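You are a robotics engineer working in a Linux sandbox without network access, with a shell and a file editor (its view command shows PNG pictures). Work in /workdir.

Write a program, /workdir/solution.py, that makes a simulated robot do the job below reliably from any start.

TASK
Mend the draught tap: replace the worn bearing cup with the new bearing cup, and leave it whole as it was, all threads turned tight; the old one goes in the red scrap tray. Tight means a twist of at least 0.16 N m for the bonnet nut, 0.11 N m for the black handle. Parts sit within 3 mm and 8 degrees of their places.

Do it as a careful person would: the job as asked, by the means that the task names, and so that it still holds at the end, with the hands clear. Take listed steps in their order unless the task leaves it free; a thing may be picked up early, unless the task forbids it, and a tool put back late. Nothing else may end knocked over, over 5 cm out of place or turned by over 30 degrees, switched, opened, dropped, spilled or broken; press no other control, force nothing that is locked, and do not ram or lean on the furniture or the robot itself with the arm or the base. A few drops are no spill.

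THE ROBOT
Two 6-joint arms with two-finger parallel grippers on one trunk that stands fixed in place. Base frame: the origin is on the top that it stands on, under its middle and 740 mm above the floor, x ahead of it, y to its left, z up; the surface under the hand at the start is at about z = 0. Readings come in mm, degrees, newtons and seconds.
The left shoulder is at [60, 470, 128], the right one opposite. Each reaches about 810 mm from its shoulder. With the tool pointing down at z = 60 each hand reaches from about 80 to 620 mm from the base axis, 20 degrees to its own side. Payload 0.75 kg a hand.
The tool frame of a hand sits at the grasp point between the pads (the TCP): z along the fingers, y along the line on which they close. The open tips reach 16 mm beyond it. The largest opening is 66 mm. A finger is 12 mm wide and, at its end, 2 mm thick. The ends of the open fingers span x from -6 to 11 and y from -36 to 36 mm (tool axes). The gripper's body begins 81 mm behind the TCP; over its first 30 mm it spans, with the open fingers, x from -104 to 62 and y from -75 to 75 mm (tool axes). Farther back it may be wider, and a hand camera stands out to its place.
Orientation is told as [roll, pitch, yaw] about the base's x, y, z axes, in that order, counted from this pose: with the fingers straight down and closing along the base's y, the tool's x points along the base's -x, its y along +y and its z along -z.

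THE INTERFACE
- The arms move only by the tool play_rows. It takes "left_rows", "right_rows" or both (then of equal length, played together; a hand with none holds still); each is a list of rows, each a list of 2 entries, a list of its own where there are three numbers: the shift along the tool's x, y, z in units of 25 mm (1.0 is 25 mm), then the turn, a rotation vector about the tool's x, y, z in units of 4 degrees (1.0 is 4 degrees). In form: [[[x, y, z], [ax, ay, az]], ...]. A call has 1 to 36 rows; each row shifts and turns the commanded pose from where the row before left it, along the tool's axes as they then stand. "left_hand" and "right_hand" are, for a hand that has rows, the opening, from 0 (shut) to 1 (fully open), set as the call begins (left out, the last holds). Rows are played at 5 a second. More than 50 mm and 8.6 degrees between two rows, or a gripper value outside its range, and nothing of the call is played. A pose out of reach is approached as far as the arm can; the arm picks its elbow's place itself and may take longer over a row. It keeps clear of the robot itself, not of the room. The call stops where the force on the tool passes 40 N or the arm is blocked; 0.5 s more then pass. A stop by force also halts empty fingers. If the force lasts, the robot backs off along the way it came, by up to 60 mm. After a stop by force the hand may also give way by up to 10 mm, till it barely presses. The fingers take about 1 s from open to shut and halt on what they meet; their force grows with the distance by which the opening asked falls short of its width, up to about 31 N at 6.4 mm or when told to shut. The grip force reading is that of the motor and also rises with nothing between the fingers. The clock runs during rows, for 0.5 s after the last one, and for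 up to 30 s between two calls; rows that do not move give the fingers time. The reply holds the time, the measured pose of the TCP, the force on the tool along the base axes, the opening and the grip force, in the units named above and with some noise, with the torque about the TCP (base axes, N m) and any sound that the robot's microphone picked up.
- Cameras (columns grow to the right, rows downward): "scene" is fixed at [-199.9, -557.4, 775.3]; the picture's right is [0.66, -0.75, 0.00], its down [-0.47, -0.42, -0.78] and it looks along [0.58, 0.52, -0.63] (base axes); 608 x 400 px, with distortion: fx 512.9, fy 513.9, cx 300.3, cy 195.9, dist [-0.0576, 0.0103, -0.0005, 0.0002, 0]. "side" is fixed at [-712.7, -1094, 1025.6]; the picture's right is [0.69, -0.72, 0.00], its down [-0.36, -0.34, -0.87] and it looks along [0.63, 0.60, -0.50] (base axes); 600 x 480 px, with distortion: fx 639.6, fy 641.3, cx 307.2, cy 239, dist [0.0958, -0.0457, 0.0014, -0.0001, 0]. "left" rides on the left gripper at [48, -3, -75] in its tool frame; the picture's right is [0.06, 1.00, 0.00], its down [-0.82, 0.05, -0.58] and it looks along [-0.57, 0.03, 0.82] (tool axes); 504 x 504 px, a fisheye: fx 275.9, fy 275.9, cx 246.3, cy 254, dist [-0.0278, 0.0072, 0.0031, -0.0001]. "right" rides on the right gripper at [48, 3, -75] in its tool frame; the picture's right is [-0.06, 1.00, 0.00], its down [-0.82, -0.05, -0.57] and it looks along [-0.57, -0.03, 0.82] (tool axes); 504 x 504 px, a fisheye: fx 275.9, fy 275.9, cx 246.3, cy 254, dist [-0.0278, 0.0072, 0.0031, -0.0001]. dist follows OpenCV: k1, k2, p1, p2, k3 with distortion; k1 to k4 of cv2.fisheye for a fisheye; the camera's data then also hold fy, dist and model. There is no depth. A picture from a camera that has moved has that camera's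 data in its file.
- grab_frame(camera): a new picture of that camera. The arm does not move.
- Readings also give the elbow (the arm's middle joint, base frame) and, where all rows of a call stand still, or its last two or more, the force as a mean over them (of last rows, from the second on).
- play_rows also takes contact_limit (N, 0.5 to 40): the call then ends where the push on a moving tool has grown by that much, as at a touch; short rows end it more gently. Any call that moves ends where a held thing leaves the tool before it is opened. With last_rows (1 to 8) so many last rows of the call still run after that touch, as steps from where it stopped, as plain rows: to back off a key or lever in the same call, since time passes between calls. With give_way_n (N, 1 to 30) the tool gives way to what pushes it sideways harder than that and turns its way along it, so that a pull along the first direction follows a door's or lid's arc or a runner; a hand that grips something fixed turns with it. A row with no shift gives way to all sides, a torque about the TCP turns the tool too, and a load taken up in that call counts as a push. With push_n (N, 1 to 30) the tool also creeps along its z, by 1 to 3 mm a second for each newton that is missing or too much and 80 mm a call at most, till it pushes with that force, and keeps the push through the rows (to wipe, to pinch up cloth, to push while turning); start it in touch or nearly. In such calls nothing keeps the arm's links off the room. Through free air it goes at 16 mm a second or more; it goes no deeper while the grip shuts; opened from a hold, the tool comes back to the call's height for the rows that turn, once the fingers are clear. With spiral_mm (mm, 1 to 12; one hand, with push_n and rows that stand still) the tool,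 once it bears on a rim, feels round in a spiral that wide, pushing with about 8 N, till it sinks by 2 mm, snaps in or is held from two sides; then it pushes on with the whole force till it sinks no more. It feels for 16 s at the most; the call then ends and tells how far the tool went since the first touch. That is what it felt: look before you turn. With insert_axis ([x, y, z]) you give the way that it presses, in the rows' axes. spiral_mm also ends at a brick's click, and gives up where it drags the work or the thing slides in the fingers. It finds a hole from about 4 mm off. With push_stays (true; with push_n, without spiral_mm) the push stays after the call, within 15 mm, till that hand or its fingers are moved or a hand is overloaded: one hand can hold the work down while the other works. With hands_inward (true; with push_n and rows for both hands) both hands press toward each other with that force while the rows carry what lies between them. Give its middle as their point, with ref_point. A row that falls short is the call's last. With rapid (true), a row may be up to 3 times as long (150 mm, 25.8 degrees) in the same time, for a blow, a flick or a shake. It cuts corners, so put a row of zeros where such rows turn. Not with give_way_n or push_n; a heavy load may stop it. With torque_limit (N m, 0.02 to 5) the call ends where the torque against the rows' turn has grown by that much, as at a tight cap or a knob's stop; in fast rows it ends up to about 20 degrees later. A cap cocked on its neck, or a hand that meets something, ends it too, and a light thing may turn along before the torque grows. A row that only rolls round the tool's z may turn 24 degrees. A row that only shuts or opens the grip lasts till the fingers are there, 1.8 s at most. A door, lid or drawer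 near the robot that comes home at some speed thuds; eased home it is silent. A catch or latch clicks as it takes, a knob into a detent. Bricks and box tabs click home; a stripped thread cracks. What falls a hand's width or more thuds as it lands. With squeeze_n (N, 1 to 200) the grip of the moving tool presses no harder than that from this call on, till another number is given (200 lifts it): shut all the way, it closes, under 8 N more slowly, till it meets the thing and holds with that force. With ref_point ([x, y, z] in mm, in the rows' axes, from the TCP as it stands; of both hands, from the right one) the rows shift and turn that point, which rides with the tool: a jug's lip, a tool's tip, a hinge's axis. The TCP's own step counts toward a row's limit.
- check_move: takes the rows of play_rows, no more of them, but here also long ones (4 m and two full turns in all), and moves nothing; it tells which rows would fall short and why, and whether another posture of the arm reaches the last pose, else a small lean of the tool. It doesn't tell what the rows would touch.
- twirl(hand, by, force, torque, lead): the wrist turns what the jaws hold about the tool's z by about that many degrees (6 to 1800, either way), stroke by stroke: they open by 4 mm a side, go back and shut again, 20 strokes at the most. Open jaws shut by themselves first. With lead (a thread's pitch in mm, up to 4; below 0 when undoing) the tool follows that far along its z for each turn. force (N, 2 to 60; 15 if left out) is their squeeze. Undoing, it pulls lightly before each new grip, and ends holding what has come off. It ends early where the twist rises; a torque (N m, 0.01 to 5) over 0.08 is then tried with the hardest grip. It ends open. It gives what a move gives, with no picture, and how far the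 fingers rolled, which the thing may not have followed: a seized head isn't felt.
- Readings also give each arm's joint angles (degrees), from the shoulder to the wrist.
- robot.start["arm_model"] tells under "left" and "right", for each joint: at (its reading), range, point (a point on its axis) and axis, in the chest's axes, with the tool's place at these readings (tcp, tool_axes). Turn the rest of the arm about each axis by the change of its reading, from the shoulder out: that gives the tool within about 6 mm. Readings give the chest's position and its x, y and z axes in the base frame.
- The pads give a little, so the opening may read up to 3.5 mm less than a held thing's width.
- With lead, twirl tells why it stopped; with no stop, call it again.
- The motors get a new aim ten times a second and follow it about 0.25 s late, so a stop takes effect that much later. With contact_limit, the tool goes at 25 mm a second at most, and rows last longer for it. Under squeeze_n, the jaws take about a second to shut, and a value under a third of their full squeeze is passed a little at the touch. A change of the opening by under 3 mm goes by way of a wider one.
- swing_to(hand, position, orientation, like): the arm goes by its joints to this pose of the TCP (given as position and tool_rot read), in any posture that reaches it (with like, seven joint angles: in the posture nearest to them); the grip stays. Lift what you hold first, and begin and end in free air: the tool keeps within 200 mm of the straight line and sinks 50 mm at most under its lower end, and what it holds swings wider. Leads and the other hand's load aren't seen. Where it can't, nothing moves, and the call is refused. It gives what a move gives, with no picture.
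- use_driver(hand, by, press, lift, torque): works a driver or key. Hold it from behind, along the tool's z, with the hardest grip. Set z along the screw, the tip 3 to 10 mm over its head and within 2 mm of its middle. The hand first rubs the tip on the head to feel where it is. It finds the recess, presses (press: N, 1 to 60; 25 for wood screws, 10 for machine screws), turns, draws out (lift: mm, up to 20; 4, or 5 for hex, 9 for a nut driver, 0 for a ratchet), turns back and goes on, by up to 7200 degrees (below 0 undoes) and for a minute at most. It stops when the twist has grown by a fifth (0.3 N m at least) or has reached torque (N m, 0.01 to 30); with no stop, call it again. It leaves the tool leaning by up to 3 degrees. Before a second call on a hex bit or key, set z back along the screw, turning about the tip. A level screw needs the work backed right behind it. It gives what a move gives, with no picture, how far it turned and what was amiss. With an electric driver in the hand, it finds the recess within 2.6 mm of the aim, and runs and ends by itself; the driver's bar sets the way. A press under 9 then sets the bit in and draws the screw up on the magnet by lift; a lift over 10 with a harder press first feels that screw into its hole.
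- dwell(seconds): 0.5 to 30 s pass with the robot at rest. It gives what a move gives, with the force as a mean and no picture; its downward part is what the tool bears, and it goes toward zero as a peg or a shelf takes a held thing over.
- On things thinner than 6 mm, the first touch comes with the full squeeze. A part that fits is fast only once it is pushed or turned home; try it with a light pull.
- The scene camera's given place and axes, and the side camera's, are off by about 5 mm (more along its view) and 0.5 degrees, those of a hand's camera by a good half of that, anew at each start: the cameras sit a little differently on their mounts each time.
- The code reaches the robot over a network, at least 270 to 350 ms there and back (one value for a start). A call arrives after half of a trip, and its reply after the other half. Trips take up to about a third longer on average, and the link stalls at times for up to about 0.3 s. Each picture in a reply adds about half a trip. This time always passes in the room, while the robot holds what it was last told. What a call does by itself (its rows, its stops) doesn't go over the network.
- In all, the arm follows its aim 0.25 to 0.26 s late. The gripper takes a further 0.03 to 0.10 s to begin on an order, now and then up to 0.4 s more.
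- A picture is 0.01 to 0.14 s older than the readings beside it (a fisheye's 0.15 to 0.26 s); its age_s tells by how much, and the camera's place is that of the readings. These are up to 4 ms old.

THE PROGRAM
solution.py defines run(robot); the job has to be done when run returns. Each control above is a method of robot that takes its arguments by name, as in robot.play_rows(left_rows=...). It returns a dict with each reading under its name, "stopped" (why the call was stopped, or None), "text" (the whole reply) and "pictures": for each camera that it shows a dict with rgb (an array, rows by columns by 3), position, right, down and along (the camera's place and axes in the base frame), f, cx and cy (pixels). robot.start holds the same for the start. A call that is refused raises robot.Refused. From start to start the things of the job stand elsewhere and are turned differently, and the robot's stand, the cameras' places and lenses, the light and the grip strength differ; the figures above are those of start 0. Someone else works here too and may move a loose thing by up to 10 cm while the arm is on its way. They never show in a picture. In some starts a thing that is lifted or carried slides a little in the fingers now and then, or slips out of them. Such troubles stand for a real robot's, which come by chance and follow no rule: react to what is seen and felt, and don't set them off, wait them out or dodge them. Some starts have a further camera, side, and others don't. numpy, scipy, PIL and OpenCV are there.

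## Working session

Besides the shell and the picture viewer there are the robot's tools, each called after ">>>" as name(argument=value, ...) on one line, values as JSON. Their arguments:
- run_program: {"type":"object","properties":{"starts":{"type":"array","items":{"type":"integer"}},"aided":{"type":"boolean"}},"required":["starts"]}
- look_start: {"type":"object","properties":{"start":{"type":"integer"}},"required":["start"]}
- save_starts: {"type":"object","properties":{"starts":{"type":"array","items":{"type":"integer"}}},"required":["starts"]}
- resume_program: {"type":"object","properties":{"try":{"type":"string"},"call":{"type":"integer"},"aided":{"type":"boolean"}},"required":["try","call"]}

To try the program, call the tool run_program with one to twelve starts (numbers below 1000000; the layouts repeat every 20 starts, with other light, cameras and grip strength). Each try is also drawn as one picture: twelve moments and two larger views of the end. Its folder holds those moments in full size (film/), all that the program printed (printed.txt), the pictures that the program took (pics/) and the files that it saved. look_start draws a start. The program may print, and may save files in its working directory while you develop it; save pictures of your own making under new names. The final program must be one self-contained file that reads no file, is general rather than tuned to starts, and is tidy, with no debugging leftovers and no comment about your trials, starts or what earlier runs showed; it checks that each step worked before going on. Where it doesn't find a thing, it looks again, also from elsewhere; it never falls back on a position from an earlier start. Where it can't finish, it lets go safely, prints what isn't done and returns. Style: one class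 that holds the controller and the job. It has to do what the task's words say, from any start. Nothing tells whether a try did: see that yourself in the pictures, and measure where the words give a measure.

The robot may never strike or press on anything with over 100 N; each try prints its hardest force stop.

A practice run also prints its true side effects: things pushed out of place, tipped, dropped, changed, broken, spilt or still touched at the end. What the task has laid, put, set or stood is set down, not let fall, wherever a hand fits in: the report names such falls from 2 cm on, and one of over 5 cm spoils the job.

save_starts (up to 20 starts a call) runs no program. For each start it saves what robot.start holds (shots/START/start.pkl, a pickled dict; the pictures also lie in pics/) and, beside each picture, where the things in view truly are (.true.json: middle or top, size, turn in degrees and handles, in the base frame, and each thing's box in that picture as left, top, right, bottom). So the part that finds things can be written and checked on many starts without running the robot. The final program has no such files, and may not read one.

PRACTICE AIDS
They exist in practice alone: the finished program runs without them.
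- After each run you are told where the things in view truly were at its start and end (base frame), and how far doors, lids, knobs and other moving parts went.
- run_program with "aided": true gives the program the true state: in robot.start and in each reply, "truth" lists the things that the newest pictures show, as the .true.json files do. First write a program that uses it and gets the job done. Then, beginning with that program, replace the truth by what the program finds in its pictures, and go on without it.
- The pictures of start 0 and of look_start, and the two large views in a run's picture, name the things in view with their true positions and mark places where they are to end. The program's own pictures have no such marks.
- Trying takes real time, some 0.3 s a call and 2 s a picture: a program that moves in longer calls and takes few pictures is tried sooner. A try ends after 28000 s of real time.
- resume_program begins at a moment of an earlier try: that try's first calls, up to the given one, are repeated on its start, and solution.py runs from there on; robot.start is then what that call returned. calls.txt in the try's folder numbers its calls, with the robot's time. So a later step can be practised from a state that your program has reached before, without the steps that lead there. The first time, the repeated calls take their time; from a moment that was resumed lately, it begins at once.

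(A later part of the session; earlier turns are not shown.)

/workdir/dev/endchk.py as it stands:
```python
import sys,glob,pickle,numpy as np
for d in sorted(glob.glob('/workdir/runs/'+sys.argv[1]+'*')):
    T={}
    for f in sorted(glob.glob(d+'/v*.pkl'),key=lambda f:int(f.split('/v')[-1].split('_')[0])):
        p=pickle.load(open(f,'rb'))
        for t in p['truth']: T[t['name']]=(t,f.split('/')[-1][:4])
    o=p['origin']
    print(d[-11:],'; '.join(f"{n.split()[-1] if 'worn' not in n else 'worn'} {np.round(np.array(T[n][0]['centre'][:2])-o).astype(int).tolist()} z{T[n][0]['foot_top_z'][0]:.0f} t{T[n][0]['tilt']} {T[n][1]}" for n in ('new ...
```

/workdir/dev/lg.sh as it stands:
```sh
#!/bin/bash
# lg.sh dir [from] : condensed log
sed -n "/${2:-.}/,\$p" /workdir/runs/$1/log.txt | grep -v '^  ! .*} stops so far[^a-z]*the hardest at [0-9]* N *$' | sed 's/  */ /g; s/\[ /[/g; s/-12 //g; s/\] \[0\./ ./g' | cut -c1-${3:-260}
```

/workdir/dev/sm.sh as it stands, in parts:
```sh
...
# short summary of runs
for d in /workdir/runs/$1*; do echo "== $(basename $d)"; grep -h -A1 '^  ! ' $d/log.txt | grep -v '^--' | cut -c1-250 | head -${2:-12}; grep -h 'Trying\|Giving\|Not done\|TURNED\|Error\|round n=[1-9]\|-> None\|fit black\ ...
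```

>>> run_program(starts=[80,81,82,83,84,85,86,87,89,90,91,92], aided=true)

```text
start 80: the program ran to its end; ended at 1070 s after 510 calls; force stops 0; side effects: none; picture: runs/032_start80/film.png
truly, at the start (base frame, mm): new bearing cup middle [401.0, -24.0, 9.0], turned 54.0 degrees; brass collar middle [345.0, 70.0, 130.0], turned -90.0 degrees; bonnet nut middle [345.0, 70.0, 109.0], turned -90.0 degrees; black handle middle [345.0, 70.0, 174.0], turned -90.0 degrees; tap scrap top [208.0, -101.0, 4.0], turned 129.0 degrees; red scrap tray middle [208.0, -101.0, 14.0], turned 129.0 degrees; peg board middle [345.0, 320.0, 16.0], turned -90.0 degrees; leaflet middle [595.0, -271.0, 133.0], turned -100.0 degrees
truly, at the end (base frame, mm): new bearing cup middle [345.0, 70.0, 103.0], turned 40.0 degrees; brass collar middle [345.0, 70.0, 130.0], turned -91.0 degrees; bonnet nut middle [345.0, 70.0, 109.0], turned -92.0 degrees; black handle middle [345.0, 70.0, 174.0], turned -83.0 degrees; worn bearing cup middle [209.0, -105.0, 13.0], turned -70.0 degrees; tap scrap top [208.0, -101.0, 4.0], turned 129.0 degrees; peg board middle [345.0, 320.0, 16.0], turned -90.0 degrees; leaflet middle [595.0, -271.0, 133.0], turned -100.0 degrees

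start 81: the program ran to its end; ended at 1204 s after 572 calls; force stops 0; side effects: none; picture: runs/032_start81/film.png
truly, at the start (base frame, mm): new bearing cup middle [357.0, -129.0, 9.0], turned 139.0 degrees; brass collar middle [245.0, 20.0, 130.0], turned -90.0 degrees; bonnet nut middle [245.0, 20.0, 109.0], turned -90.0 degrees; black handle middle [245.0, 20.0, 174.0], turned -90.0 degrees; tap scrap top [255.0, -270.0, 4.0], turned -90.0 degrees; red scrap tray middle [255.0, -270.0, 14.0], turned -90.0 degrees; leaflet middle [549.0, -196.0, 133.0], turned -89.0 degrees; peg board middle [245.0, 270.0, 16.0], turned -90.0 degrees
truly, at the end (base frame, mm): new bearing cup middle [245.0, 20.0, 104.0], turned -71.0 degrees; brass collar middle [245.0, 21.0, 130.0], turned -91.0 degrees; bonnet nut middle [245.0, 20.0, 109.0], turned -34.0 degrees; black handle middle [245.0, 22.0, 174.0], turned -77.0 degrees; worn bearing cup middle [258.0, -264.0, 13.0], turned 46.0 degrees; tap scrap top [255.0, -270.0, 4.0], turned -90.0 degrees; peg board middle [245.0, 270.0, 16.0], turned -90.0 degrees; red scrap tray middle [255.0, -270.0, 14.0], turned -90.0 degrees; leaflet middle [549.0, -196.0, 133.0], turned -89.0 degrees

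start 82: the program ran to its end; ended at 1290 s after 623 calls; force stops 0; side effects: none; picture: runs/032_start82/film.png
truly, at the start (base frame, mm): new bearing cup middle [393.0, -75.0, 9.0], turned 140.0 degrees; brass collar middle [345.0, 70.0, 130.0], turned -90.0 degrees; bonnet nut middle [345.0, 70.0, 109.0], turned -90.0 degrees; black handle middle [345.0, 70.0, 174.0], turned -90.0 degrees; tap scrap top [247.0, -130.0, 4.0], turned 34.0 degrees; red scrap tray middle [247.0, -130.0, 14.0], turned 34.0 degrees; peg board middle [345.0, 320.0, 16.0], turned -90.0 degrees; leaflet middle [605.0, -188.0, 133.0], turned -108.0 degrees
truly, at the end (base frame, mm): new bearing cup middle [345.0, 70.0, 103.0], turned 118.0 degrees; brass collar middle [345.0, 70.0, 130.0], turned -90.0 degrees; bonnet nut middle [345.0, 70.0, 109.0], turned -46.0 degrees; black handle middle [345.0, 70.0, 174.0], turned -83.0 degrees; worn bearing cup middle [253.0, -138.0, 13.0], turned -72.0 degrees; tap scrap top [248.0, -132.0, 4.0], turned 34.0 degrees; peg board middle [345.0, 320.0, 16.0], turned -90.0 degrees; red scrap tray middle [248.0, -132.0, 14.0], turned 34.0 degrees
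Trying again: the friction washer does not go down the lever.
Trying again: the friction washer does not go down the lever.

start 83: the program ran to its end; ended at 1104 s after 539 calls; force stops 0; side effects: none; picture: runs/032_start83/film.png
truly, at the start (base frame, mm): new bearing cup middle [310.0, -230.0, 9.0], turned -139.0 degrees; brass collar middle [345.0, -30.0, 130.0], turned -90.0 degrees; bonnet nut middle [345.0, -30.0, 109.0], turned -90.0 degrees; black handle middle [345.0, -30.0, 174.0], turned -90.0 degrees; tap scrap top [355.0, -320.0, 4.0], turned -90.0 degrees; red scrap tray middle [355.0, -320.0, 14.0], turned -90.0 degrees; peg board middle [345.0, 220.0, 16.0], turned -90.0 degrees; leaflet middle [519.0, -348.0, 133.0], turned -91.0 degrees
truly, at the end (base frame, mm): new bearing cup middle [345.0, -30.0, 104.0], turned -128.0 degrees; brass collar middle [344.0, -31.0, 130.0], turned -93.0 degrees; bonnet nut middle [345.0, -30.0, 109.0], turned 35.0 degrees; black handle middle [344.0, -31.0, 174.0], turned 23.0 degrees; worn bearing cup middle [358.0, -319.0, 13.0], turned -147.0 degrees; tap scrap top [355.0, -320.0, 4.0], turned -90.0 degrees; red scrap tray middle [355.0, -320.0, 14.0], turned -90.0 degrees; leaflet middle [519.0, -348.0, 133.0], turned -91.0 degrees; peg board middle [345.0, 220.0, 16.0], turned -90.0 degrees
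Trying again: the bonnet nut does not go down the lever.

start 84: the program ran to its end; ended at 1062 s after 511 calls; force stops 0; side effects: none; picture: runs/032_start84/film.png
truly, at the start (base frame, mm): new bearing cup middle [333.0, -218.0, 9.0], turned -79.0 degrees; brass collar middle [345.0, 70.0, 130.0], turned -90.0 degrees; bonnet nut middle [345.0, 70.0, 109.0], turned -90.0 degrees; black handle middle [345.0, 70.0, 174.0], turned -90.0 degrees; tap scrap top [375.0, -56.0, 4.0], turned -84.0 degrees; red scrap tray middle [375.0, -56.0, 14.0], turned -84.0 degrees; peg board middle [345.0, 320.0, 16.0], turned -90.0 degrees; leaflet middle [603.0, -217.0, 133.0], turned -99.0 degrees
truly, at the end (base frame, mm): new bearing cup middle [345.0, 70.0, 103.0], turned -69.0 degrees; brass collar middle [345.0, 70.0, 130.0], turned -111.0 degrees; bonnet nut middle [345.0, 70.0, 109.0], turned -54.0 degrees; black handle middle [345.0, 70.0, 174.0], turned -91.0 degrees; worn bearing cup middle [378.0, -59.0, 13.0], turned -76.0 degrees; tap scrap top [375.0, -55.0, 4.0], turned -84.0 degrees; peg board middle [345.0, 320.0, 16.0], turned -90.0 degrees; leaflet middle [603.0, -217.0, 133.0], turned -99.0 degrees
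Trying again: the brass collar left the fingers.

start 85: the program ran to its end; ended at 974 s after 471 calls; force stops 0; side effects: none; picture: runs/032_start85/film.png
truly, at the start (base frame, mm): new bearing cup middle [141.0, -136.0, 9.0], turned 158.0 degrees; brass collar middle [245.0, -30.0, 130.0], turned -90.0 degrees; bonnet nut middle [245.0, -30.0, 109.0], turned -90.0 degrees; black handle middle [245.0, -30.0, 174.0], turned -90.0 degrees; tap scrap top [275.0, -191.0, 4.0], turned 84.0 degrees; red scrap tray middle [275.0, -191.0, 14.0], turned 84.0 degrees; leaflet middle [560.0, -202.0, 133.0], turned -88.0 degrees; peg board middle [245.0, 220.0, 16.0], turned -90.0 degrees
truly, at the end (base frame, mm): new bearing cup middle [245.0, -30.0, 103.0], turned -71.0 degrees; brass collar middle [245.0, -30.0, 130.0], turned -90.0 degrees; bonnet nut middle [245.0, -30.0, 109.0], turned -49.0 degrees; black handle middle [245.0, -30.0, 174.0], turned -30.0 degrees; worn bearing cup middle [277.0, -185.0, 13.0], turned -151.0 degrees; tap scrap top [275.0, -191.0, 4.0], turned 84.0 degrees; peg board middle [245.0, 220.0, 16.0], turned -90.0 degrees; red scrap tray middle [275.0, -191.0, 14.0], turned 84.0 degrees; leaflet middle [560.0, -202.0, 133.0], turned -88.0 degrees

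start 86: the program ran to its end; ended at 1152 s after 557 calls; force stops 1, the hardest at 54 N; side effects: none; picture: runs/032_start86/film.png
truly, at the start (base frame, mm): new bearing cup middle [381.0, -69.0, 9.0], turned 105.0 degrees; brass collar middle [345.0, 70.0, 130.0], turned -90.0 degrees; bonnet nut middle [345.0, 70.0, 109.0], turned -90.0 degrees; black handle middle [345.0, 70.0, 174.0], turned -90.0 degrees; tap scrap top [355.0, -220.0, 4.0], turned -90.0 degrees; red scrap tray middle [355.0, -220.0, 14.0], turned -90.0 degrees; peg board middle [345.0, 320.0, 16.0], turned -90.0 degrees; leaflet middle [597.0, -78.0, 133.0], turned -77.0 degrees
truly, at the end (base frame, mm): new bearing cup middle [345.0, 70.0, 103.0], turned 131.0 degrees; brass collar middle [345.0, 70.0, 130.0], turned -90.0 degrees; bonnet nut middle [345.0, 70.0, 109.0], turned -24.0 degrees; black handle middle [345.0, 70.0, 174.0], turned -89.0 degrees; worn bearing cup middle [355.0, -220.0, 13.0], turned -106.0 degrees; tap scrap top [355.0, -220.0, 4.0], turned -90.0 degrees; peg board middle [345.0, 320.0, 16.0], turned -90.0 degrees; red scrap tray middle [355.0, -220.0, 14.0], turned -90.0 degrees
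Trying again: the left arm was stopped: stopped in row 4 (left hand): the force on the tool passed its limit at 54 N (the readings are from after the stop); the commanded pose is now the measured one.

start 87: the program ran to its end; ended at 1220 s after 565 calls; force stops 0; side effects: none; picture: runs/032_start87/film.png
truly, at the start (base frame, mm): new bearing cup middle [235.0, -132.0, 9.0], turned -117.0 degrees; brass collar middle [345.0, 70.0, 130.0], turned -90.0 degrees; bonnet nut middle [345.0, 70.0, 109.0], turned -90.0 degrees; black handle middle [345.0, 70.0, 174.0], turned -90.0 degrees; tap scrap top [335.0, -89.0, 4.0], turned 80.0 degrees; red scrap tray middle [335.0, -89.0, 14.0], turned 80.0 degrees; peg board middle [345.0, 320.0, 16.0], turned -90.0 degrees; leaflet middle [608.0, -234.0, 133.0], turned -80.0 degrees
truly, at the end (base frame, mm): new bearing cup middle [345.0, 70.0, 103.0], turned -129.0 degrees; brass collar middle [345.0, 70.0, 130.0], turned -122.0 degrees; bonnet nut middle [345.0, 70.0, 109.0], turned -39.0 degrees; black handle middle [345.0, 70.0, 174.0], turned -90.0 degrees; worn bearing cup middle [334.0, -91.0, 13.0], turned -72.0 degrees; tap scrap top [335.0, -89.0, 4.0], turned 80.0 degrees; peg board middle [345.0, 320.0, 16.0], turned -90.0 degrees; leaflet middle [608.0, -234.0, 133.0], turned -80.0 degrees
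Trying again: the friction washer does not go down the lever.

start 89: the program ran to its end; ended at 971 s after 463 calls; force stops 0; side effects: none; picture: runs/032_start89/film.png
truly, at the start (base frame, mm): new bearing cup middle [196.0, -228.0, 9.0], turned -1.0 degrees; brass collar middle [245.0, -30.0, 130.0], turned -90.0 degrees; bonnet nut middle [245.0, -30.0, 109.0], turned -90.0 degrees; black handle middle [245.0, -30.0, 174.0], turned -90.0 degrees; tap scrap top [255.0, -320.0, 4.0], turned -90.0 degrees; leaflet middle [507.0, -341.0, 133.0], turned -101.0 degrees; red scrap tray middle [255.0, -320.0, 14.0], turned -90.0 degrees; peg board middle [245.0, 220.0, 16.0], turned -90.0 degrees
truly, at the end (base frame, mm): new bearing cup middle [245.0, -30.0, 103.0], turned 11.0 degrees; brass collar middle [245.0, -30.0, 131.0], turned -93.0 degrees; bonnet nut middle [245.0, -30.0, 109.0], turned 17.0 degrees; black handle middle [245.0, -30.0, 174.0], turned -33.0 degrees; worn bearing cup middle [256.0, -316.0, 13.0], turned -129.0 degrees; tap scrap top [255.0, -320.0, 4.0], turned -90.0 degrees; red scrap tray middle [255.0, -320.0, 14.0], turned -90.0 degrees; leaflet middle [507.0, -341.0, 133.0], turned -101.0 degrees; peg board middle [245.0, 220.0, 16.0], turned -90.0 degrees

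start 90: the program ran to its end; ended at 1106 s after 532 calls; force stops 0; side effects: none; picture: runs/032_start90/film.png
truly, at the start (base frame, mm): new bearing cup middle [244.0, -148.0, 9.0], turned 34.0 degrees; brass collar middle [345.0, 70.0, 130.0], turned -90.0 degrees; bonnet nut middle [345.0, 70.0, 109.0], turned -90.0 degrees; black handle middle [345.0, 70.0, 174.0], turned -90.0 degrees; tap scrap top [355.0, -220.0, 4.0], turned -90.0 degrees; red scrap tray middle [355.0, -220.0, 14.0], turned -90.0 degrees; peg board middle [345.0, 320.0, 16.0], turned -90.0 degrees; leaflet middle [623.0, -93.0, 133.0], turned -92.0 degrees
truly, at the end (base frame, mm): new bearing cup middle [345.0, 70.0, 103.0], turned 44.0 degrees; brass collar middle [345.0, 70.0, 130.0], turned -91.0 degrees; bonnet nut middle [345.0, 70.0, 109.0], turned -46.0 degrees; black handle middle [345.0, 70.0, 174.0], turned -89.0 degrees; worn bearing cup middle [354.0, -221.0, 13.0], turned -88.0 degrees; tap scrap top [355.0, -220.0, 4.0], turned -90.0 degrees; peg board middle [345.0, 320.0, 16.0], turned -90.0 degrees; red scrap tray middle [355.0, -220.0, 14.0], turned -90.0 degrees

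start 91: the program ran to its end; ended at 1576 s after 750 calls; force stops 0; side effects: none; picture: runs/032_start91/film.png
truly, at the start (base frame, mm): new bearing cup middle [377.0, -157.0, 9.0], turned -31.0 degrees; brass collar middle [345.0, 20.0, 130.0], turned -90.0 degrees; bonnet nut middle [345.0, 20.0, 109.0], turned -90.0 degrees; black handle middle [345.0, 20.0, 174.0], turned -90.0 degrees; tap scrap top [221.0, -40.0, 4.0], turned -38.0 degrees; red scrap tray middle [221.0, -40.0, 14.0], turned -38.0 degrees; peg board middle [345.0, 270.0, 16.0], turned -90.0 degrees; leaflet middle [574.0, -219.0, 133.0], turned -95.0 degrees
truly, at the end (base frame, mm): brass collar middle [345.0, 20.0, 131.0], turned -88.0 degrees; bonnet nut middle [345.0, 20.0, 109.0], turned -28.0 degrees; black handle middle [346.0, 19.0, 174.0], turned -89.0 degrees; worn bearing cup middle [222.0, -42.0, 13.0], turned -60.0 degrees; tap scrap top [221.0, -40.0, 4.0], turned -38.0 degrees; peg board middle [345.0, 270.0, 16.0], turned -90.0 degrees; leaflet middle [574.0, -219.0, 133.0], turned -95.0 degrees
Trying again: the tray did not stay put.
Trying again: something is in the way of the new bearing cup.
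Trying again: the new bearing cup does not go down the lever.

start 92: the program ran to its end; ended at 1054 s after 512 calls; force stops 1, the hardest at 44 N; side effects: none; picture: runs/032_start92/film.png
truly, at the start (base frame, mm): new bearing cup middle [249.0, -122.0, 9.0], turned -133.0 degrees; brass collar middle [245.0, -30.0, 130.0], turned -90.0 degrees; bonnet nut middle [245.0, -30.0, 109.0], turned -90.0 degrees; black handle middle [245.0, -30.0, 174.0], turned -90.0 degrees; tap scrap top [206.0, -290.0, 4.0], turned 140.0 degrees; leaflet middle [474.0, -260.0, 133.0], turned -106.0 degrees; red scrap tray middle [206.0, -290.0, 14.0], turned 140.0 degrees; peg board middle [245.0, 220.0, 16.0], turned -90.0 degrees
truly, at the end (base frame, mm): new bearing cup middle [245.0, -30.0, 103.0], turned -49.0 degrees; brass collar middle [245.0, -30.0, 131.0], turned -90.0 degrees; bonnet nut middle [245.0, -30.0, 109.0], turned 72.0 degrees; black handle middle [245.0, -30.0, 174.0], turned -33.0 degrees; worn bearing cup middle [209.0, -288.0, 13.0], turned -134.0 degrees; tap scrap top [206.0, -290.0, 4.0], turned 140.0 degrees; red scrap tray middle [206.0, -290.0, 14.0], turned 140.0 degrees; leaflet middle [474.0, -260.0, 133.0], turned -106.0 degrees; peg board middle [245.0, 220.0, 16.0], turned -90.0 degrees
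Trying again: the right arm was stopped: stopped in row 1 (right hand): the force on the tool passed its limit at 44 N (the readings are from after the stop); the commanded pose is now the measured one.
```

```bash
cd /workdir; python3 dev/endchk.py 032; for s in 86 92; do echo "=== $s"; grep -B14 -A10 'Trying' runs/032_start$s/log.txt | sed 's/  */ /g; s/\[ /[/g' | cut -c1-300; done
```

```text
032_start80 cup [0, 0] z95 t1 v509; washer [0, 0] z112 t1 v344; nut [0, 0] z93 t0 v509; collar [0, 0] z124 t0 v509; handle [0, 0] z137 t0 v509; lever [0, 0] z72 t0 v446
032_start81 cup [0, 0] z95 t1 v571; washer [0, 1] z112 t1 v571; nut [0, 0] z93 t0 v571; collar [0, 1] z124 t0 v571; handle [0, 2] z136 t1 v571; lever [0, 1] z72 t1 v571
032_start82 cup [0, 0] z95 t1 v622; washer [0, -1] z112 t1 v473; nut [0, 0] z93 t0 v622; collar [0, 0] z124 t0 v622; handle [0, 0] z137 t0 v622; lever [0, 0] z72 t0 v622
032_start83 cup [0, 0] z95 t0 v538; washer [1, 1] z112 t0 v378; nut [0, 0] z93 t0 v538; collar [-1, -1] z124 t0 v538; handle [-1, -1] z136 t1 v538; lever [0, -1] z72 t2 v472
032_start84 cup [0, 0] z95 t1 v510; washer [1, -1] z112 t1 v355; nut [0, 0] z93 t0 v510; collar [0, 0] z124 t0 v510; handle [0, 0] z137 t0 v510; lever [0, 0] z72 t0 v446
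032_start85 cup [0, 0] z95 t1 v470; washer [0, 1] z112 t1 v311; nut [0, 0] z93 t0 v470; collar [0, 0] z124 t0 v470; handle [0, 0] z137 t0 v470; lever [0, 0] z72 t1 v410
032_start86 cup [0, 0] z95 t1 v556; washer [0, -1] z112 t0 v399; nut [0, 0] z93 t0 v556; collar [0, 0] z124 t0 v556; handle [0, 0] z137 t0 v556; lever [0, 0] z72 t0 v556
032_start87 cup [0, 0] z95 t1 v564; washer [0, 0] z112 t1 v406; nut [0, 0] z93 t0 v564; collar [0, 0] z124 t0 v564; handle [0, 0] z137 t0 v564; lever [0, 0] z72 t1 v502
032_start89 cup [0, 0] z95 t1 v462; washer [0, 0] z112 t1 v308; nut [0, 0] z94 t0 v462; collar [0, 0] z125 t0 v462; handle [0, 0] z137 t0 v462; lever [0, 0] z72 t0 v400
032_start90 cup [0, 0] z95 t1 v531; washer [0, 0] z112 t1 v531; nut [0, 0] z93 t0 v531; collar [0, 0] z124 t0 v531; handle [0, 0] z137 t0 v531; lever [0, 0] z72 t0 v468
032_start91 cup [0, 0] z95 t1 v749; washer [0, -1] z112 t0 v587; nut [0, 0] z94 t0 v749; collar [0, 0] z125 t0 v749; handle [1, -1] z136 t1 v749; lever [0, -1] z72 t2 v684
032_start92 cup [0, 0] z95 t1 v511; washer [0, 0] z112 t1 v356; nut [0, 0] z94 t0 v511; collar [0, 0] z125 t0 v511; handle [0, 0] z137 t0 v511; lever [1, 1] z72 t2 v447
=== 86
 held friction washer sup 0.94 exp [2.9 0.1 15.8] fit [2.9 0.1 16. ] tilt 0.6 true [2.4 -0.1 17.4] tilt 2
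 lower n=7 [-0.3 -1.8 168.1] miss [-0.1 -0. 0.3 0.7 -0.7 -0.6] droop [0.6 0.8 1.8] drag [0.4 1.3 -4.1] lean 2.9
 round n=0 [-0.6 0.7 143.5] -> [-0.6 0.7 143.5] F [1.0, -0.9, 2.1]
 feel n=6 [-0.3 0.5 120.2] -> [0.2 0.7 112.7] F [0.0, 0.8, 8.1]
 round n=0 [0.2 0.7 112.7] -> [0.2 0.7 112.7] F [0.0, 0.8, 8.1]
refit [334 t=683] bonnet nut
 fit lever [0.1 -0.2 0.1] sup 0.64 [345.0, 70.0, 111.0] 0 -90.0
 fit lever [-0.4 0.2 -0.2] sup 0.88 [345.0, 70.0, 111.0] 0 -90.0
 fit lever [0.2 -0.2 -0. ] sup 0.88 [345.0, 70.0, 111.0] 0 -90.0
 pick_up [342 t=694] bonnet nut
 close_in [342 t=694] bonnet nut [-194.5 124.5 0.1] None
 find bonnet nut near [-194.5 124.5 0.1] -> [-186. 135.9 0.1] true [-164. 169. 0.]
 ! [347 t=710.9] {} stopped in row 4 (left hand): the force on the tool passed its limit at 54 N (the readings are from after the stop); the commanded pose is now the measured one
 at [-185.2 135.6 46.8] open 61.7 ff 0.4 F [-0.4, 2.6, 1.0] T [-0.04, 0.02, 0.0] None
Trying again: the left arm was stopped: stopped in row 4 (left hand): the force on the tool passed its limit at 54 N (the readings are from after the stop); the commanded pose is now the measured one.
recover [347 t=711] bonnet nut
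refit [349 t=714] bonnet nut
 fit lever [-0.1 -0.3 0.1] sup 0.67 [345.0, 70.0, 111.0] 0 -90.0
 fit lever [-0. 0.3 -0.2] sup 0.86 [345.0, 70.0, 111.0] 0 -90.0
 fit lever [0.2 -0.2 -0. ] sup 0.90 [345.0, 70.0, 111.0] 0 -90.0
 pick_up [357 t=726] bonnet nut
 look_over [357 t=726] left bonnet nut [-186. 135.9 0.1]
 sightings bonnet nut 1 [-163.3 165.3 0. ] [-49.3 -19.3 0. ] true (array([-164., 166., 16.]), 0)
 stand_up [359 t=731] bonnet nut [-163.3 165.3 0. ]
 examine [359 t=731] left bonnet nut [-163.3 165.3 0. ]
=== 92
 set_down [59 t=145] right [-125. -170. 0.] 75
 lower n=4 [-125.2 -170.8 60.9] miss [-0.3 0.1 0.3 -0.3 0.1 -0.3] droop [-0.5 1.5 1.3] drag [-1.2 -3. -3.9] lean 1.7
 feel n=7 [-124.6 -169.8 7.3] -> [-123.2 -166.8 -1.1] F [0.2, -0.5, 11.9]
 find black handle near [-123.2 -166.8 -0. ] -> [-123.6 -167.7 -0. ] true [-123. -166. 0.]
strip [73 t=166] brass collar
 take_off [73 t=166] brass collar
 lower n=8 [0. 2. 142.5] miss [-0.5 0.3 -0.1 -0.9 -1.8 -2.8] droop [0.2 -0.6 4.7] drag [0.4 1.5 0.3] lean 0.0
 grip brass collar open 19.2 force 30.4 hold [4. 0. 20.9] crept [-0.1 0. -0.4]
 put_aside [85 t=192] right
 held brass collar sup 0.94 exp [4. 0. 20.9] fit [6.2 -0. 18.9] tilt 0.4 true [3.4 -0.2 20.6] tilt 1
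 set_down [87 t=198] right [-200. -175. 0.] 45
 lower n=4 [-195.9 -170.8 26. ] miss [-0.5 -0.2 0.2 1.2 -0.4 -0.7] droop [-1.9 0.1 1.1] drag [-1.8 -2.3 -2.5] lean 0.9
 ! [100 t=217.4] {} stopped in row 1 (right hand): the force on the tool passed its limit at 44 N (the readings are from after the stop); the commanded pose is now the measured one
 at [-196.4 -168.6 15.4] open 19.4 ff 31.4 F [0.0, 0.4, 1.9] T [0.05, 0.05, 0.01] {'name': 'brass collar', 'centre': [45.0, -201.0, 6.0], 'size': [20.0, 20.0, 12.0], 'yaw': -135.0, 'tilt': 0, 'foot_top_z': [0.0, 12.0]}
Trying again: the right arm was stopped: stopped in row 1 (right hand): the force on the tool passed its limit at 44 N (the readings are from after the stop); the commanded pose is now the measured one.
recover [100 t=217] brass collar
 put_aside [101 t=219] right
 held brass collar sup 1.00 exp [6.2 -0. 18.9] fit [7.5 -0. 14.8] tilt 1.0 true [4.7 -0. 15.5] tilt 2
 set_down [103 t=221] right [-200. -175. 0.] 45
 lower n=4 [-195.1 -170. 22.1] miss [-0.6 -0.4 -0. -0.7 -0.6 -0.8] droop [0.5 1. 1.1] drag [1.2 -3.7 -3.8] lean 1.9
 feel n=6 [-199.4 -174.2 7.8] -> [-197.5 -173.9 0.6] F [0.7, -1.9, 13.1]
 find brass collar near [-197.5 -173.9 0. ] -> [-197.5 -172.7 -0.1] true [-196. -171. 0.]
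strip [116 t=240] brass collar
 pick_up [116 t=240] brass collar
 look_over [116 t=240] right brass collar [-197.5 -172.7 -0.1]
```

```bash
cd /workdir; dev/lg.sh 032_start91 '^scrap' 200 | head -120
```

```text
scrap [178 t=376] worn bearing cup
 take_off [178 t=376] worn bearing cup
 lower n=4 [0. -2. 121.5] miss [-0.6 -0. 0.1 0.2 -1.2 2. ] droop [0.6 -0. 6.4] drag [-2. 2.7 -4.3] lean 0.0
 grip worn bearing cup open 16.4 force 33.1 hold [0. 0. 24.6] crept [-0.1 0.5 0.1]
 held worn bearing cup sup 0.80 exp [0. 0. 14.6] fit [1. 0.2 23.3] tilt -1.0 true [-0.6 0.6 25.2] tilt 2
 held worn bearing cup sup 0.82 exp [0. 0. 24.6] fit [0.1 0.2 25.8] tilt 0.4 true [-0.6 0.6 25.2] tilt 2
 held worn bearing cup sup 0.55 exp [0.1 0.2 15.8] fit [3.8 -0. 18.3] tilt -3.3 true [-0.1 0. 27.5] tilt 1
 held worn bearing cup sup 0.95 exp [0.1 0.2 25.8] fit [0.3 0.1 27.9] tilt -0.2 true [-0.1 0. 27.5] tilt 1
 held worn bearing cup sup 0.68 exp [0.3 0.1 17.9] fit [4.1 -0.1 17.9] tilt 0.1 true [0.1 -0.3 26.9] tilt 1
 held worn bearing cup sup 0.95 exp [0.3 0.1 27.9] fit [0. 0.2 28.7] tilt 0.3 true [0.1 -0.3 26.9] tilt 1
 held worn bearing cup sup 0.86 exp [0. 0.2 18.7] fit [0.7 0.2 27.2] tilt -0.7 true [-0.2 0.6 27.1] tilt 1
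 held worn bearing cup sup 0.93 exp [0. 0.2 28.7] fit [-0. 0.2 28.9] tilt 0.2 true [-0.2 0.6 27.1] tilt 1
 held worn bearing cup sup 0.82 exp [-0. 0.2 18.9] fit [0.8 0.2 26.8] tilt -0.9 true [-0.6 0.5 27.1] tilt 1
 held worn bearing cup sup 0.89 exp [-0. 0.2 28.9] fit [0. 0.2 28.9] tilt 0.2 true [-0.6 0.5 27.1] tilt 1
Trying again: the tray did not stay put.
recover [210 t=457] worn bearing cup
 put_aside [211 t=459] left
 held worn bearing cup sup 0.93 exp [0. 0.2 18.9] fit [0.8 0.1 27.4] tilt -0.7 true [0.7 -0.1 27.3] tilt 1
 held worn bearing cup sup 0.93 exp [0. 0.2 28.9] fit [0.3 0.1 28.7] tilt 0.2 true [0.7 -0.1 27.3] tilt 1
 set_down [213 t=465] left [-165. 60. 0.] 45
 lower n=4 [-164.9 60. 35.7] miss [-0.3 -0.1 -0.1 0.9 -0.6 -0.4] droop [-0.9 -0.5 1.1] drag [0. 0.7 -5.5] lean 0.4
 feel n=7 [-166. 60.7 7.4] -> [-164.8 56.9 -2.1] F [0.8, -1.3, 5.8]
 find worn bearing cup near [-164.8 56.9 -0. ] -> [-165.5 55.7 -0.1] true [-165. 56. 0.]
scrap [227 t=484] worn bearing cup
 look_over [229 t=488] left worn bearing cup [-126.5 -53.5 0. ]
 pick_up [233 t=497] worn bearing cup
 look_over [233 t=497] left worn bearing cup [-165.5 55.7 -0.1]
 sightings worn bearing cup 1 [-165. 57. 0.] true (array([-165., 56., 9.]), 0)
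 stand_up [235 t=502] worn bearing cup [-165. 57. 0.]
 examine [235 t=502] left worn bearing cup [-165. 57. 0.]
 sightings worn bearing cup 3 [-165. 57. 0.] true (array([-165., 56., 9.]), 0)
 lies worn bearing cup near [-165. 57. 0.] -> (array([-165. , 56. , 8.5]), array([0., 0., 1.])) true (array([-165., 56., 9.]), 0, 45.0)
 close_in [241 t=518] worn bearing cup [-165. 56. 0.] None
 find worn bearing cup near [-165. 56. 0.] -> [-165.2 55.6 -0.1] true [-165. 56. 0.]
 lower n=5 [-163.8 57.1 26.4] miss [0.1 -0.3 -0.1 1. -0.1 1.3] droop [-1.1 -2.3 1.9] drag [0.5 4.4 -7.9] lean 0.0
 find worn bearing cup near [-165.2 55.6 -0.1] -> [-165.9 56.1 -0.6] true [-165. 56. 0.]
 grip worn bearing cup open 16.5 force 33.2 hold [2.2 -0. 25.4] crept [0.7 0.9 -0.3]
 held worn bearing cup sup 0.91 exp [2.2 -0. 15.4] fit [1.7 0. 25. ] tilt -0.8 true [1.8 -1.4 24.9] tilt 0
 held worn bearing cup sup 0.95 exp [2.2 0. 25.4] fit [1.3 0. 26.2] tilt -0.1 true [1.8 -1.4 24.9] tilt 0
 held worn bearing cup sup 0.86 exp [1.3 0. 16.2] fit [2. 0. 24.4] tilt -1.2 true [0.9 0.3 25.6] tilt 1
 held worn bearing cup sup 0.95 exp [1.3 0. 26.2] fit [1.4 0. 25.9] tilt -0.1 true [0.9 0.3 25.6] tilt 1
 held worn bearing cup sup 0.84 exp [1.4 0. 15.9] fit [2.4 -0. 24.3] tilt -1.9 true [1.2 0.1 26.8] tilt 1
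 held worn bearing cup sup 0.84 exp [1.4 0. 25.9] fit [1.6 0.1 26.2] tilt -0.9 true [1.2 0.1 26.8] tilt 1
 held worn bearing cup sup 0.86 exp [1.6 0.1 16.2] fit [2.3 0. 24.5] tilt -1.1 true [1. 0.7 26.4] tilt 1
 held worn bearing cup sup 0.86 exp [1.6 0.1 26.2] fit [1.7 -0. 25.9] tilt -0.3 true [1. 0.7 26.4] tilt 1
 held worn bearing cup sup 0.55 exp [1.7 -0. 15.9] fit [5. -0.1 17. ] tilt 0.3 true [0.5 0.6 27.2] tilt 1
 held worn bearing cup sup 0.93 exp [1.7 -0. 25.9] fit [1.7 -0. 25.9] tilt 0.0 true [0.5 0.6 27.2] tilt 1
 set_down [284 t=627] left [-124. -59. 4.] -60
 lower n=4 [-122.6 -60.9 36.8] miss [0.3 0.1 0.1 0.3 0.3 -1.6] droop [-1. -2.4 5. ] drag [0.8 3.7 -8. ] lean 1.4
 feel n=6 [-124.2 -59.5 12.6] -> [-123.8 -60.8 4.8] F [1.6, -4.8, 7.8]
refit [299 t=650] new bearing cup
 fit lever [-0. 0.4 0.1] sup 0.62 [345.0, 20.0, 111.0] 0 -92.0
 fit lever [-0.4 1. -0.1] sup 0.81 [345.0, 20.0, 111.0] 0 -92.0
 fit lever [-0.6 0.8 -0. ] sup 0.60 [345.0, 20.0, 111.0] 0 -92.0
 pick_up [307 t=664] new bearing cup
 close_in [307 t=664] new bearing cup [31.7 -178.3 0. ] None
study [308 t=670] right
(41, 1.4) (44, 1.5) (47, 1.9) (45, 0.2) (39, 0.4) (40, 0.2) find new bearing cup near [31.7 -178.3 0. ] -> [32.1 -178.6 -0.1] true [32. -177. 0.]
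 lower n=4 [32.6 -176.7 26.4] miss [-0.3 0.3 0. -0.8 0.4 -0. ] droop [-0.5 -0.3 -0.1] drag [-0.9 -1. -4.9] lean 0.0
 find new bearing cup near [32.1 -178.6 -0.1] -> [32.2 -178.7 -0.5] true [32. -177. 0.]
 grip new bearing cup open 16.9 force 32.8 hold [2.2 0. 25.5] crept [-0.6 -0.4 -1.3]
 held new bearing cup sup 0.91 exp [2.2 0. 15.5] fit [2.6 -0.1 23.7] tilt -2.9 true [0.6 0.2 24.9] tilt 1
 held new bearing cup sup 0.91 exp [2.2 0. 25.5] fit [2.3 -0.1 24.8] tilt -2.2 true [0.6 0.2 24.9] tilt 1
 put_aside [330 t=704] right left
 held new bearing cup sup 0.84 exp [2.3 -0.1 14.8] fit [2.7 -0.1 23.6] tilt -0.8 true [1.2 -0.9 26. ] tilt 2
 held new bearing cup sup 0.91 exp [2.3 -0.1 24.8] fit [2.3 -0.2 24.8] tilt -0.0 true [1.2 -0.9 26. ] tilt 2
 set_down [332 t=711] right [-170. 60. 0.] 75
 lower n=5 [-169.4 63.1 31.7] miss [0.4 -0. -0. 0.7 1.2 -1.5] droop [-1.8 -0.6 5.5] drag [0.6 1.8 2.6] lean 2.2
 feel n=4 [-170.7 58.6 8.5] -> [-170.3 60.3 9.2] F [-2.1, -6.4, -1.6]
Trying again: something is in the way of the new bearing cup.
recover [341 t=728] new bearing cup
 put_aside [342 t=729] right
 held new bearing cup sup 0.81 exp [2.3 -0.2 14.8] fit [2.7 -0.1 23.6] tilt -0.5 true [0.8 0.4 25.1] tilt 1
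 held new bearing cup sup 0.77 exp [2.3 -0.2 24.8] fit [2.4 -0.1 24.6] tilt 0.3 true [0.8 0.4 25.1] tilt 1
 set_down [344 t=734] right [-115. -190. 0.] 60
 lower n=4 [-113.5 -187.2 31.5] miss [-0.5 0.3 0.2 -0.3 0. -1.9] droop [0. 0. 1.3] drag [-2.3 -2.3 -3.6] lean 1.8
 feel n=7 [-114.6 -189.8 8.9] -> [-113.2 -187.5 0.8] F [0.5, -0.2, 8.9]
 find new bearing cup near [-113.2 -187.5 0. ] -> [-113. -186.8 -0.1] true [-113. -185. 0.]
refit [358 t=755] new bearing cup
 fit lever [-0.1 0.2 0. ] sup 0.69 [345.0, 20.0, 111.0] 0 -92.0
 fit lever [-0.3 1. -0.2] sup 0.76 [345.0, 20.0, 111.0] 0 -92.0
 fit lever [0.4 0.5 0.1] sup 0.57 [345.0, 20.0, 111.0] 0 -92.0
 pick_up [367 t=772] new bearing cup
 look_over [367 t=772] right new bearing cup [-113. -186.8 -0.1]
 sightings new bearing cup 1 [-112.7 -186.7 0. ] [143.6 -34.4 0. ] true (array([-113., -185., 9.]), 0)
 stand_up [370 t=781] new bearing cup [-112.7 -186.7 0. ]
 examine [370 t=781] right new bearing cup [-112.7 -186.7 0. ]
 sightings new bearing cup 3 [-113. -187. 0.] [-76. -242. 0.] [142. -33. 0.] true (array([-113., -185., 9.]), 0)
 lies new bearing cup near [-113. -187. 0.] -> (array([-112. , -187. , 8.5]), array([0., 0., 1.])) true (array([-113., -185., 9.]), 0, -46.0)
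 close_in [376 t=793] new bearing cup [-112. -187. 0.] None
 find new bearing cup near [-112. -187. 0.] -> [-113. -186.8 -0.1] true [-113. -185. 0.]
 lower n=4 [-112. -185.1 26.4] miss [-0.3 0.1 0.2 -0.1 0.1 0.5] droop [-0.8 -1. 0.7] drag [-1.7 -1.8 -6.1] lean 0.0
 find new bearing cup near [-113. -186.8 -0.1] -> [-113.4 -186.9 -0.3] true [-113. -185. 0.]
 grip new bearing cup open 17.0 force 33.1 hold [2.1 0. 25.4] crept [0.2 -1.2 -1. ]
 held new bearing cup sup 0.79 exp [2.1 0. 15.4] fit [2.6 -0. 23.6] tilt -2.8 true [1. 0.4 24.9] tilt 0
 held new bearing cup sup 0.81 exp [2.1 0. 25.4] fit [2. -0. 25.2] tilt -1.3 true [1. 0.4 24.9] tilt 0
 put_aside [386 t=813] right left
 held new bearing cup sup 0.81 exp [2. -0. 15.2] fit [2.7 -0.1 23.5] tilt -1.7 true [1.7 -0.2 26.7] tilt 1
 held new bearing cup sup 0.81 exp [2. -0. 25.2] fit [2.1 -0.1 24.9] tilt -0.9 true [1.7 -0.2 26.7] tilt 1
 set_down [388 t=818] right [-170. 60. 0.] 75
 lower n=4 [-169.1 63. 31.8] miss [0. -0.2 -0. 0.8 -1.1 -2.4] droop [-2.4 0.3 5.9] drag [-3.4 1.2 0.6] lean 2.3
 feel n=7 [-170.9 61. 9.4] -> [-171. 63.7 1.5] F [1.9, 8.5, 4.3]
 find new bearing cup near [-171. 63.7 0. ] -> [-170.8 64.1 -0.1] true [-170. 64. 0.]
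 pick_up [402 t=838] new bearing cup left
 close_in [402 t=838] new bearing cup [-170.8 64.1 -0.1] left
 find new bearing cup near [-170.8 64.1 -0.1] -> [-170.5 64.3 -0. ] true [-170. 64. 0.]
 lower n=5 [-168.8 65.3 26.5] miss [0.3 0.2 0.1 -0.6 -0.6 -0.2] droop [-2.4 -1.2 1.3] drag [2.1 4.3 -7.2] lean 0.0
 find new bearing cup near [-170.5 64.3 -0. ] -> [-171.3 65.2 -0.3] true [-170. 64. 0.]
 grip new bearing cup open 16.6 force 33.4 hold [3.7 0. 25. ] crept [-0.2 1.5 -1.7]
 held new bearing cup sup 0.93 exp [3.7 0. 15. ] fit [3.8 -0. 23.4] tilt -3.4 true [2.2 -0.8 25.4] tilt 1
 held new bearing cup sup 0.95 exp [3.7 0. 25. ] fit [3.3 -0. 24.5] tilt -2.7 true [2.2 -0.8 25.4] tilt 1
 thread_on [414 t=867] left [-0.1 0.5 0. ]
 held new bearing cup sup 0.74 exp [3.3 -0. 14.5] fit [4.5 0. 23.1] tilt -1.8 true [1.6 -0. 26.8] tilt 3
 held new bearing cup sup 0.67 exp [3.3 -0. 24.5] fit [3.6 0.1 25.5] tilt 0.2 true [1.6 -0. 26.8] tilt 3
 lower n=7 [-0.4 -3.8 177.4] miss [0.2 0.7 -0.2 -1.1 -2.4 -5.2] droop [-1.4 1.2 11.1] drag [1.2 0.7 -7.2] lean 1.5
 round n=0 [0.8 1.7 146.1] -> [0.8 1.7 146.1] F [-3.3, 5.9, -1.0]
 feel n=4 [1.4 -0.2 103.3] -> [0.1 1.2 101. ] F [-1.6, 0.7, -1.0]
 round n=8 [0.1 1.2 101. ] -> [-0.3 1.4 102.3] F [-0.8, 0.9, 0.0]
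Trying again: the new bearing cup does not go down the lever.
recover [438 t=925] new bearing cup
```

```bash
cd /workdir; t(){ awk -v a=$2 -v b=$3 '$1>=a && $1<=b' runs/$1/trace.txt | sed 's/  */ /g; s/\[ /[/g; s/rot \[[^]]*\] //; s/ q \[.*//' | cut -c1-200; echo; }; t 032_start92 88 101; t 032_start91 333 342; t 032_start91 416 439; ls runs/032_start91/*.png | grep 'v\(19\|20\|21\|22\|25\|26\|27\|28\)[0-9]_'
```

```text
88 lower_to/settle_at r n=17 tool [-193.8 -171.7 49.4] aim-read [-1.9 0.2 1.1] op 19.2 F [-0.6, 0.0, -1.0]
89 set_down/lower_to r n=3 tool [-194.3 -167.9 39.3] aim-read [-3.1 -1.3 -2. ] op 19.2 F [-0.1, -0.3, 1.1]
90 set_down/lower_to r n=2 tool [-194.6 -169.2 31.1] aim-read [-3.9 -2.4 -1.8] op 19.2 F [0.4, 0.2, 1.9]
91 set_down/lower_to r n=2 tool [-197. -170.3 26.7] aim-read [-2.4 -2.5 -1.9] op 19.2 F [-0.3, 0.4, 2.1]
92 set_down/feel_down r n=1 tool [-197.3 -170.6 24.7] aim-read [-2.1 -2.2 -2.4] op 19.2 F [-0.3, 0.2, 2.5]
93 set_down/feel_down r n=1 tool [-197.2 -170. 22.7] aim-read [-2.1 -2.8 -2.9] op 19.2 F [-0.2, 0.8, 8.1]
94 set_down/feel_down r n=1 tool [-197.2 -169.8 22.6] aim-read [-2.1 -3. -5.3] op 19.2 F [-0.4, -3.6, 13.4]
95 set_down/feel_down r n=1 tool [-197. -169.6 21.9] aim-read [-2.2 -3.2 -7.1] op 19.2 F [0.3, -3.9, 20.6]
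96 set_down/feel_down r n=1 tool [-196.7 -169.2 19.5] aim-read [-2.4 -3.6 -7.2] op 19.7 F [0.8, -4.7, 19.9]
97 set_down/feel_down r n=1 tool [-196.6 -168.8 17.2] aim-read [-2.4 -4. -7.4] op 19.6 F [1.8, -4.9, 19.9]
98 set_down/feel_down r n=1 tool [-196.3 -168.7 15.5] aim-read [-2.6 -4.2 -8.2] op 19.4 F [0.5, -6.1, 24.4]
99 set_down/feel_down r n=1 tool [-196.3 -168.6 15.5] aim-read [-2.6 -4.2 -10.7] op 19.4 F [-0.8, -9.6, 36.2]
100 set_down/feel_down r n=1 tool [-196.4 -168.6 15.4] aim-read [-2.5 -4.2 -13.1] op 19.4 F [0.0, 0.4, 1.9]
101 recover/rise r n=5 tool [-198.3 -169.8 67.8] aim-read [1.9 3.7 4.8] op 19.4 F [-0.3, 0.5, -4.0]

333 lower_to/settle_at r n=17 tool [-168.6 61.9 43.5] aim-read [-1.3 0.9 8. ] op 16.9 F [0.2, 0.5, -0.5]
334 lower_to/settle_at r n=16 tool [-168.9 64.6 54.1] aim-read [-1.8 -0.5 5.5] op 16.9 F [0.0, 2.5, -0.6]
335 set_down/lower_to r n=4 tool [-170.2 61.6 32.2] aim-read [-1.8 -0.1 10. ] op 16.9 F [1.3, 7.8, -0.7]
336 set_down/lower_to r n=1 tool [-170.4 61.1 32.5] aim-read [-1. 1.7 9.4] op 16.9 F [-0.5, 0.1, -0.6]
337 set_down/lower_to r n=1 tool [-170.1 61.9 33.1] aim-read [-0.5 2.5 6.6] op 16.9 F [-1.2, -6.3, -1.3]
338 set_down/feel_down r n=1 tool [-170. 63. 33.6] aim-read [-0.6 1.4 3.6] op 16.9 F [-2.7, -7.7, -1.0]
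339 set_down/feel_down r n=1 tool [-169.5 65.1 33.6] aim-read [-1.1 -0.7 1.1] op 16.9 F [0.7, 2.8, -0.5]
340 set_down/feel_down r n=1 tool [-169.3 65.5 32.5] aim-read [-1.3 -1.1 -0.2] op 16.9 F [0.6, 1.6, 0.6]
341 set_down/feel_down r n=1 tool [-169.7 63.4 33.8] aim-read [-0.9 1. 4.4] op 16.9 F [-2.1, -6.4, -1.6]
342 recover/rise r n=4 tool [-169.5 59.7 62.3] aim-read [-2.5 1.3 15.4] op 16.9 F [0.4, 5.0, -1.4]

417 refit/thread_on l n=4 tool [-4.4 -4.5 198.4] aim-read [1.1 0.4 0.6] op 16.6 F [-5.1, 9.3, -3.3]
418 lower_to/settle_at l n=16 tool [-2.8 -6.3 193.7] aim-read [-0.4 2.1 3.4] op 16.6 F [-4.0, 7.0, -2.8]
419 lower_to/settle_at l n=16 tool [-1.1 -1.6 190.1] aim-read [-0.1 0.5 8.9] op 16.6 F [-2.6, 3.0, -2.7]
420 lower_to/settle_at l n=16 tool [-0.5 -3.5 198.4] aim-read [-0.5 1. 6. ] op 16.6 F [1.8, -3.5, 1.7]
421 lower_to/settle_at l n=16 tool [0.1 -3.3 190.5] aim-read [-1.3 1.2 11.1] op 16.6 F [2.5, -4.6, 0.0]
422 thread_on/lower_to l n=3 tool [0.4 -2. 182.6] aim-read [-0.3 4. 8.8] op 16.6 F [4.8, -12.2, 2.7]
423 thread_on/lower_to l n=1 tool [-0.4 -0.6 186.4] aim-read [-0.3 1.3 1.9] op 16.6 F [-5.2, 7.6, -3.4]
424 thread_on/lower_to l n=2 tool [0.7 -1.4 182.5] aim-read [-1.4 -0.4 -1.4] op 16.6 F [-2.9, 6.5, -2.1]
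425 refit/thread_on l n=6 tool [0.5 -2.7 171.5] aim-read [-1.6 -0.8 -3.6] op 16.6 F [-3.3, 5.9, -1.0]
426 refit/thread_on l n=9 tool [1.3 -4.9 128.6] aim-read [-2.2 0.9 -1.6] op 16.6 F [3.7, -6.5, 7.9]
427 thread_on/feel_down l n=1 tool [1.2 -4.8 128.5] aim-read [-2.1 0.8 -4. ] op 16.6 F [3.1, -5.6, 7.6]
428 thread_on/feel_down l n=1 tool [1.1 -4.6 128.3] aim-read [-2. 0.6 -6.4] op 16.6 F [2.9, -5.5, 10.2]
429 thread_on/feel_down l n=1 tool [0.9 -4.4 128.1] aim-read [-1.8 0.5 -8.7] op 16.6 F [2.1, -3.3, 11.6]
430 thread_on/feel_down l n=1 tool [0.1 -3.4 126.4] aim-read [-1. -0.7 -0.9] op 16.6 F [-1.6, 0.7, -1.0]
431 thread_on/feel_round l n=8 tool [0.5 -4.6 129.8] aim-read [0.2 -0.9 -0.5] op 16.6 F [-5.6, 9.6, -2.7]
432 thread_on/feel_round l n=8 tool [0.4 -5.7 130.1] aim-read [1. -0.5 -0.7] op 16.6 F [-7.0, 11.7, -1.6]
433 thread_on/feel_round l n=8 tool [-0.2 -6. 130.1] aim-read [2.4 -0.9 -0.7] op 16.6 F [-6.7, 10.9, -1.1]
434 thread_on/feel_round l n=8 tool [-0.2 -5.9 130.5] aim-read [3.1 -1.7 -1.1] op 16.6 F [-7.1, 10.3, -0.4]
435 thread_on/feel_round l n=8 tool [-0.2 -6.1 130.2] aim-read [3.8 -2.2 -0.8] op 16.6 F [-8.2, 14.0, -2.3]
436 thread_on/feel_round l n=8 tool [0. -6. 129.3] aim-read [4.3 -3. 0.1] op 16.6 F [-7.3, 11.3, -1.8]
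437 thread_on/feel_round l n=8 tool [0.4 -6.4 129.2] aim-read [4.6 -3.3 0.2] op 16.6 F [-9.0, 15.0, -0.3]
438 thread_on/feel_round l n=16 tool [-0.4 -3. 127.7] aim-read [-1. -0.4 1.6] op 16.6 F [-0.8, 0.9, 0.0]
439 recover/rise l n=7 tool [-4.2 0.2 213.2] aim-read [0.9 -1.9 -1.5] op 16.6 F [-5.4, 10.1, -4.8]

runs/032_start91/v190_l_seek_tray.png
runs/032_start91/v192_l_seek_tray.png
runs/032_start91/v194_l_seek_tray.png
runs/032_start91/v196_l_seek_tray.png
runs/032_start91/v198_l_check_hold.png
runs/032_start91/v200_l_seek_tray.png
runs/032_start91/v202_l_check_hold.png
runs/032_start91/v204_l_seek_tray.png
runs/032_start91/v206_l_check_hold.png
runs/032_start91/v208_l_seek_tray.png
runs/032_start91/v210_l_check_hold.png
runs/032_start91/v213_l_check_hold.png
runs/032_start91/v227_l_set_down.png
runs/032_start91/v229_l_seek_tray.png
runs/032_start91/v252_l_check_hold.png
runs/032_start91/v254_l_check_hold.png
runs/032_start91/v256_l_seek_tray.png
runs/032_start91/v258_l_seek_tray.png
runs/032_start91/v260_l_seek_tray.png
runs/032_start91/v262_l_seek_tray.png
runs/032_start91/v264_l_check_hold.png
runs/032_start91/v266_l_seek_tray.png
runs/032_start91/v268_l_seek_tray.png
runs/032_start91/v270_l_seek_tray.png
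runs/032_start91/v272_l_seek_tray.png
runs/032_start91/v274_l_check_hold.png
runs/032_start91/v276_l_seek_tray.png
runs/032_start91/v278_l_seek_tray.png
runs/032_start91/v280_l_seek_tray.png
runs/032_start91/v282_l_seek_tray.png
runs/032_start91/v284_l_check_hold.png
```

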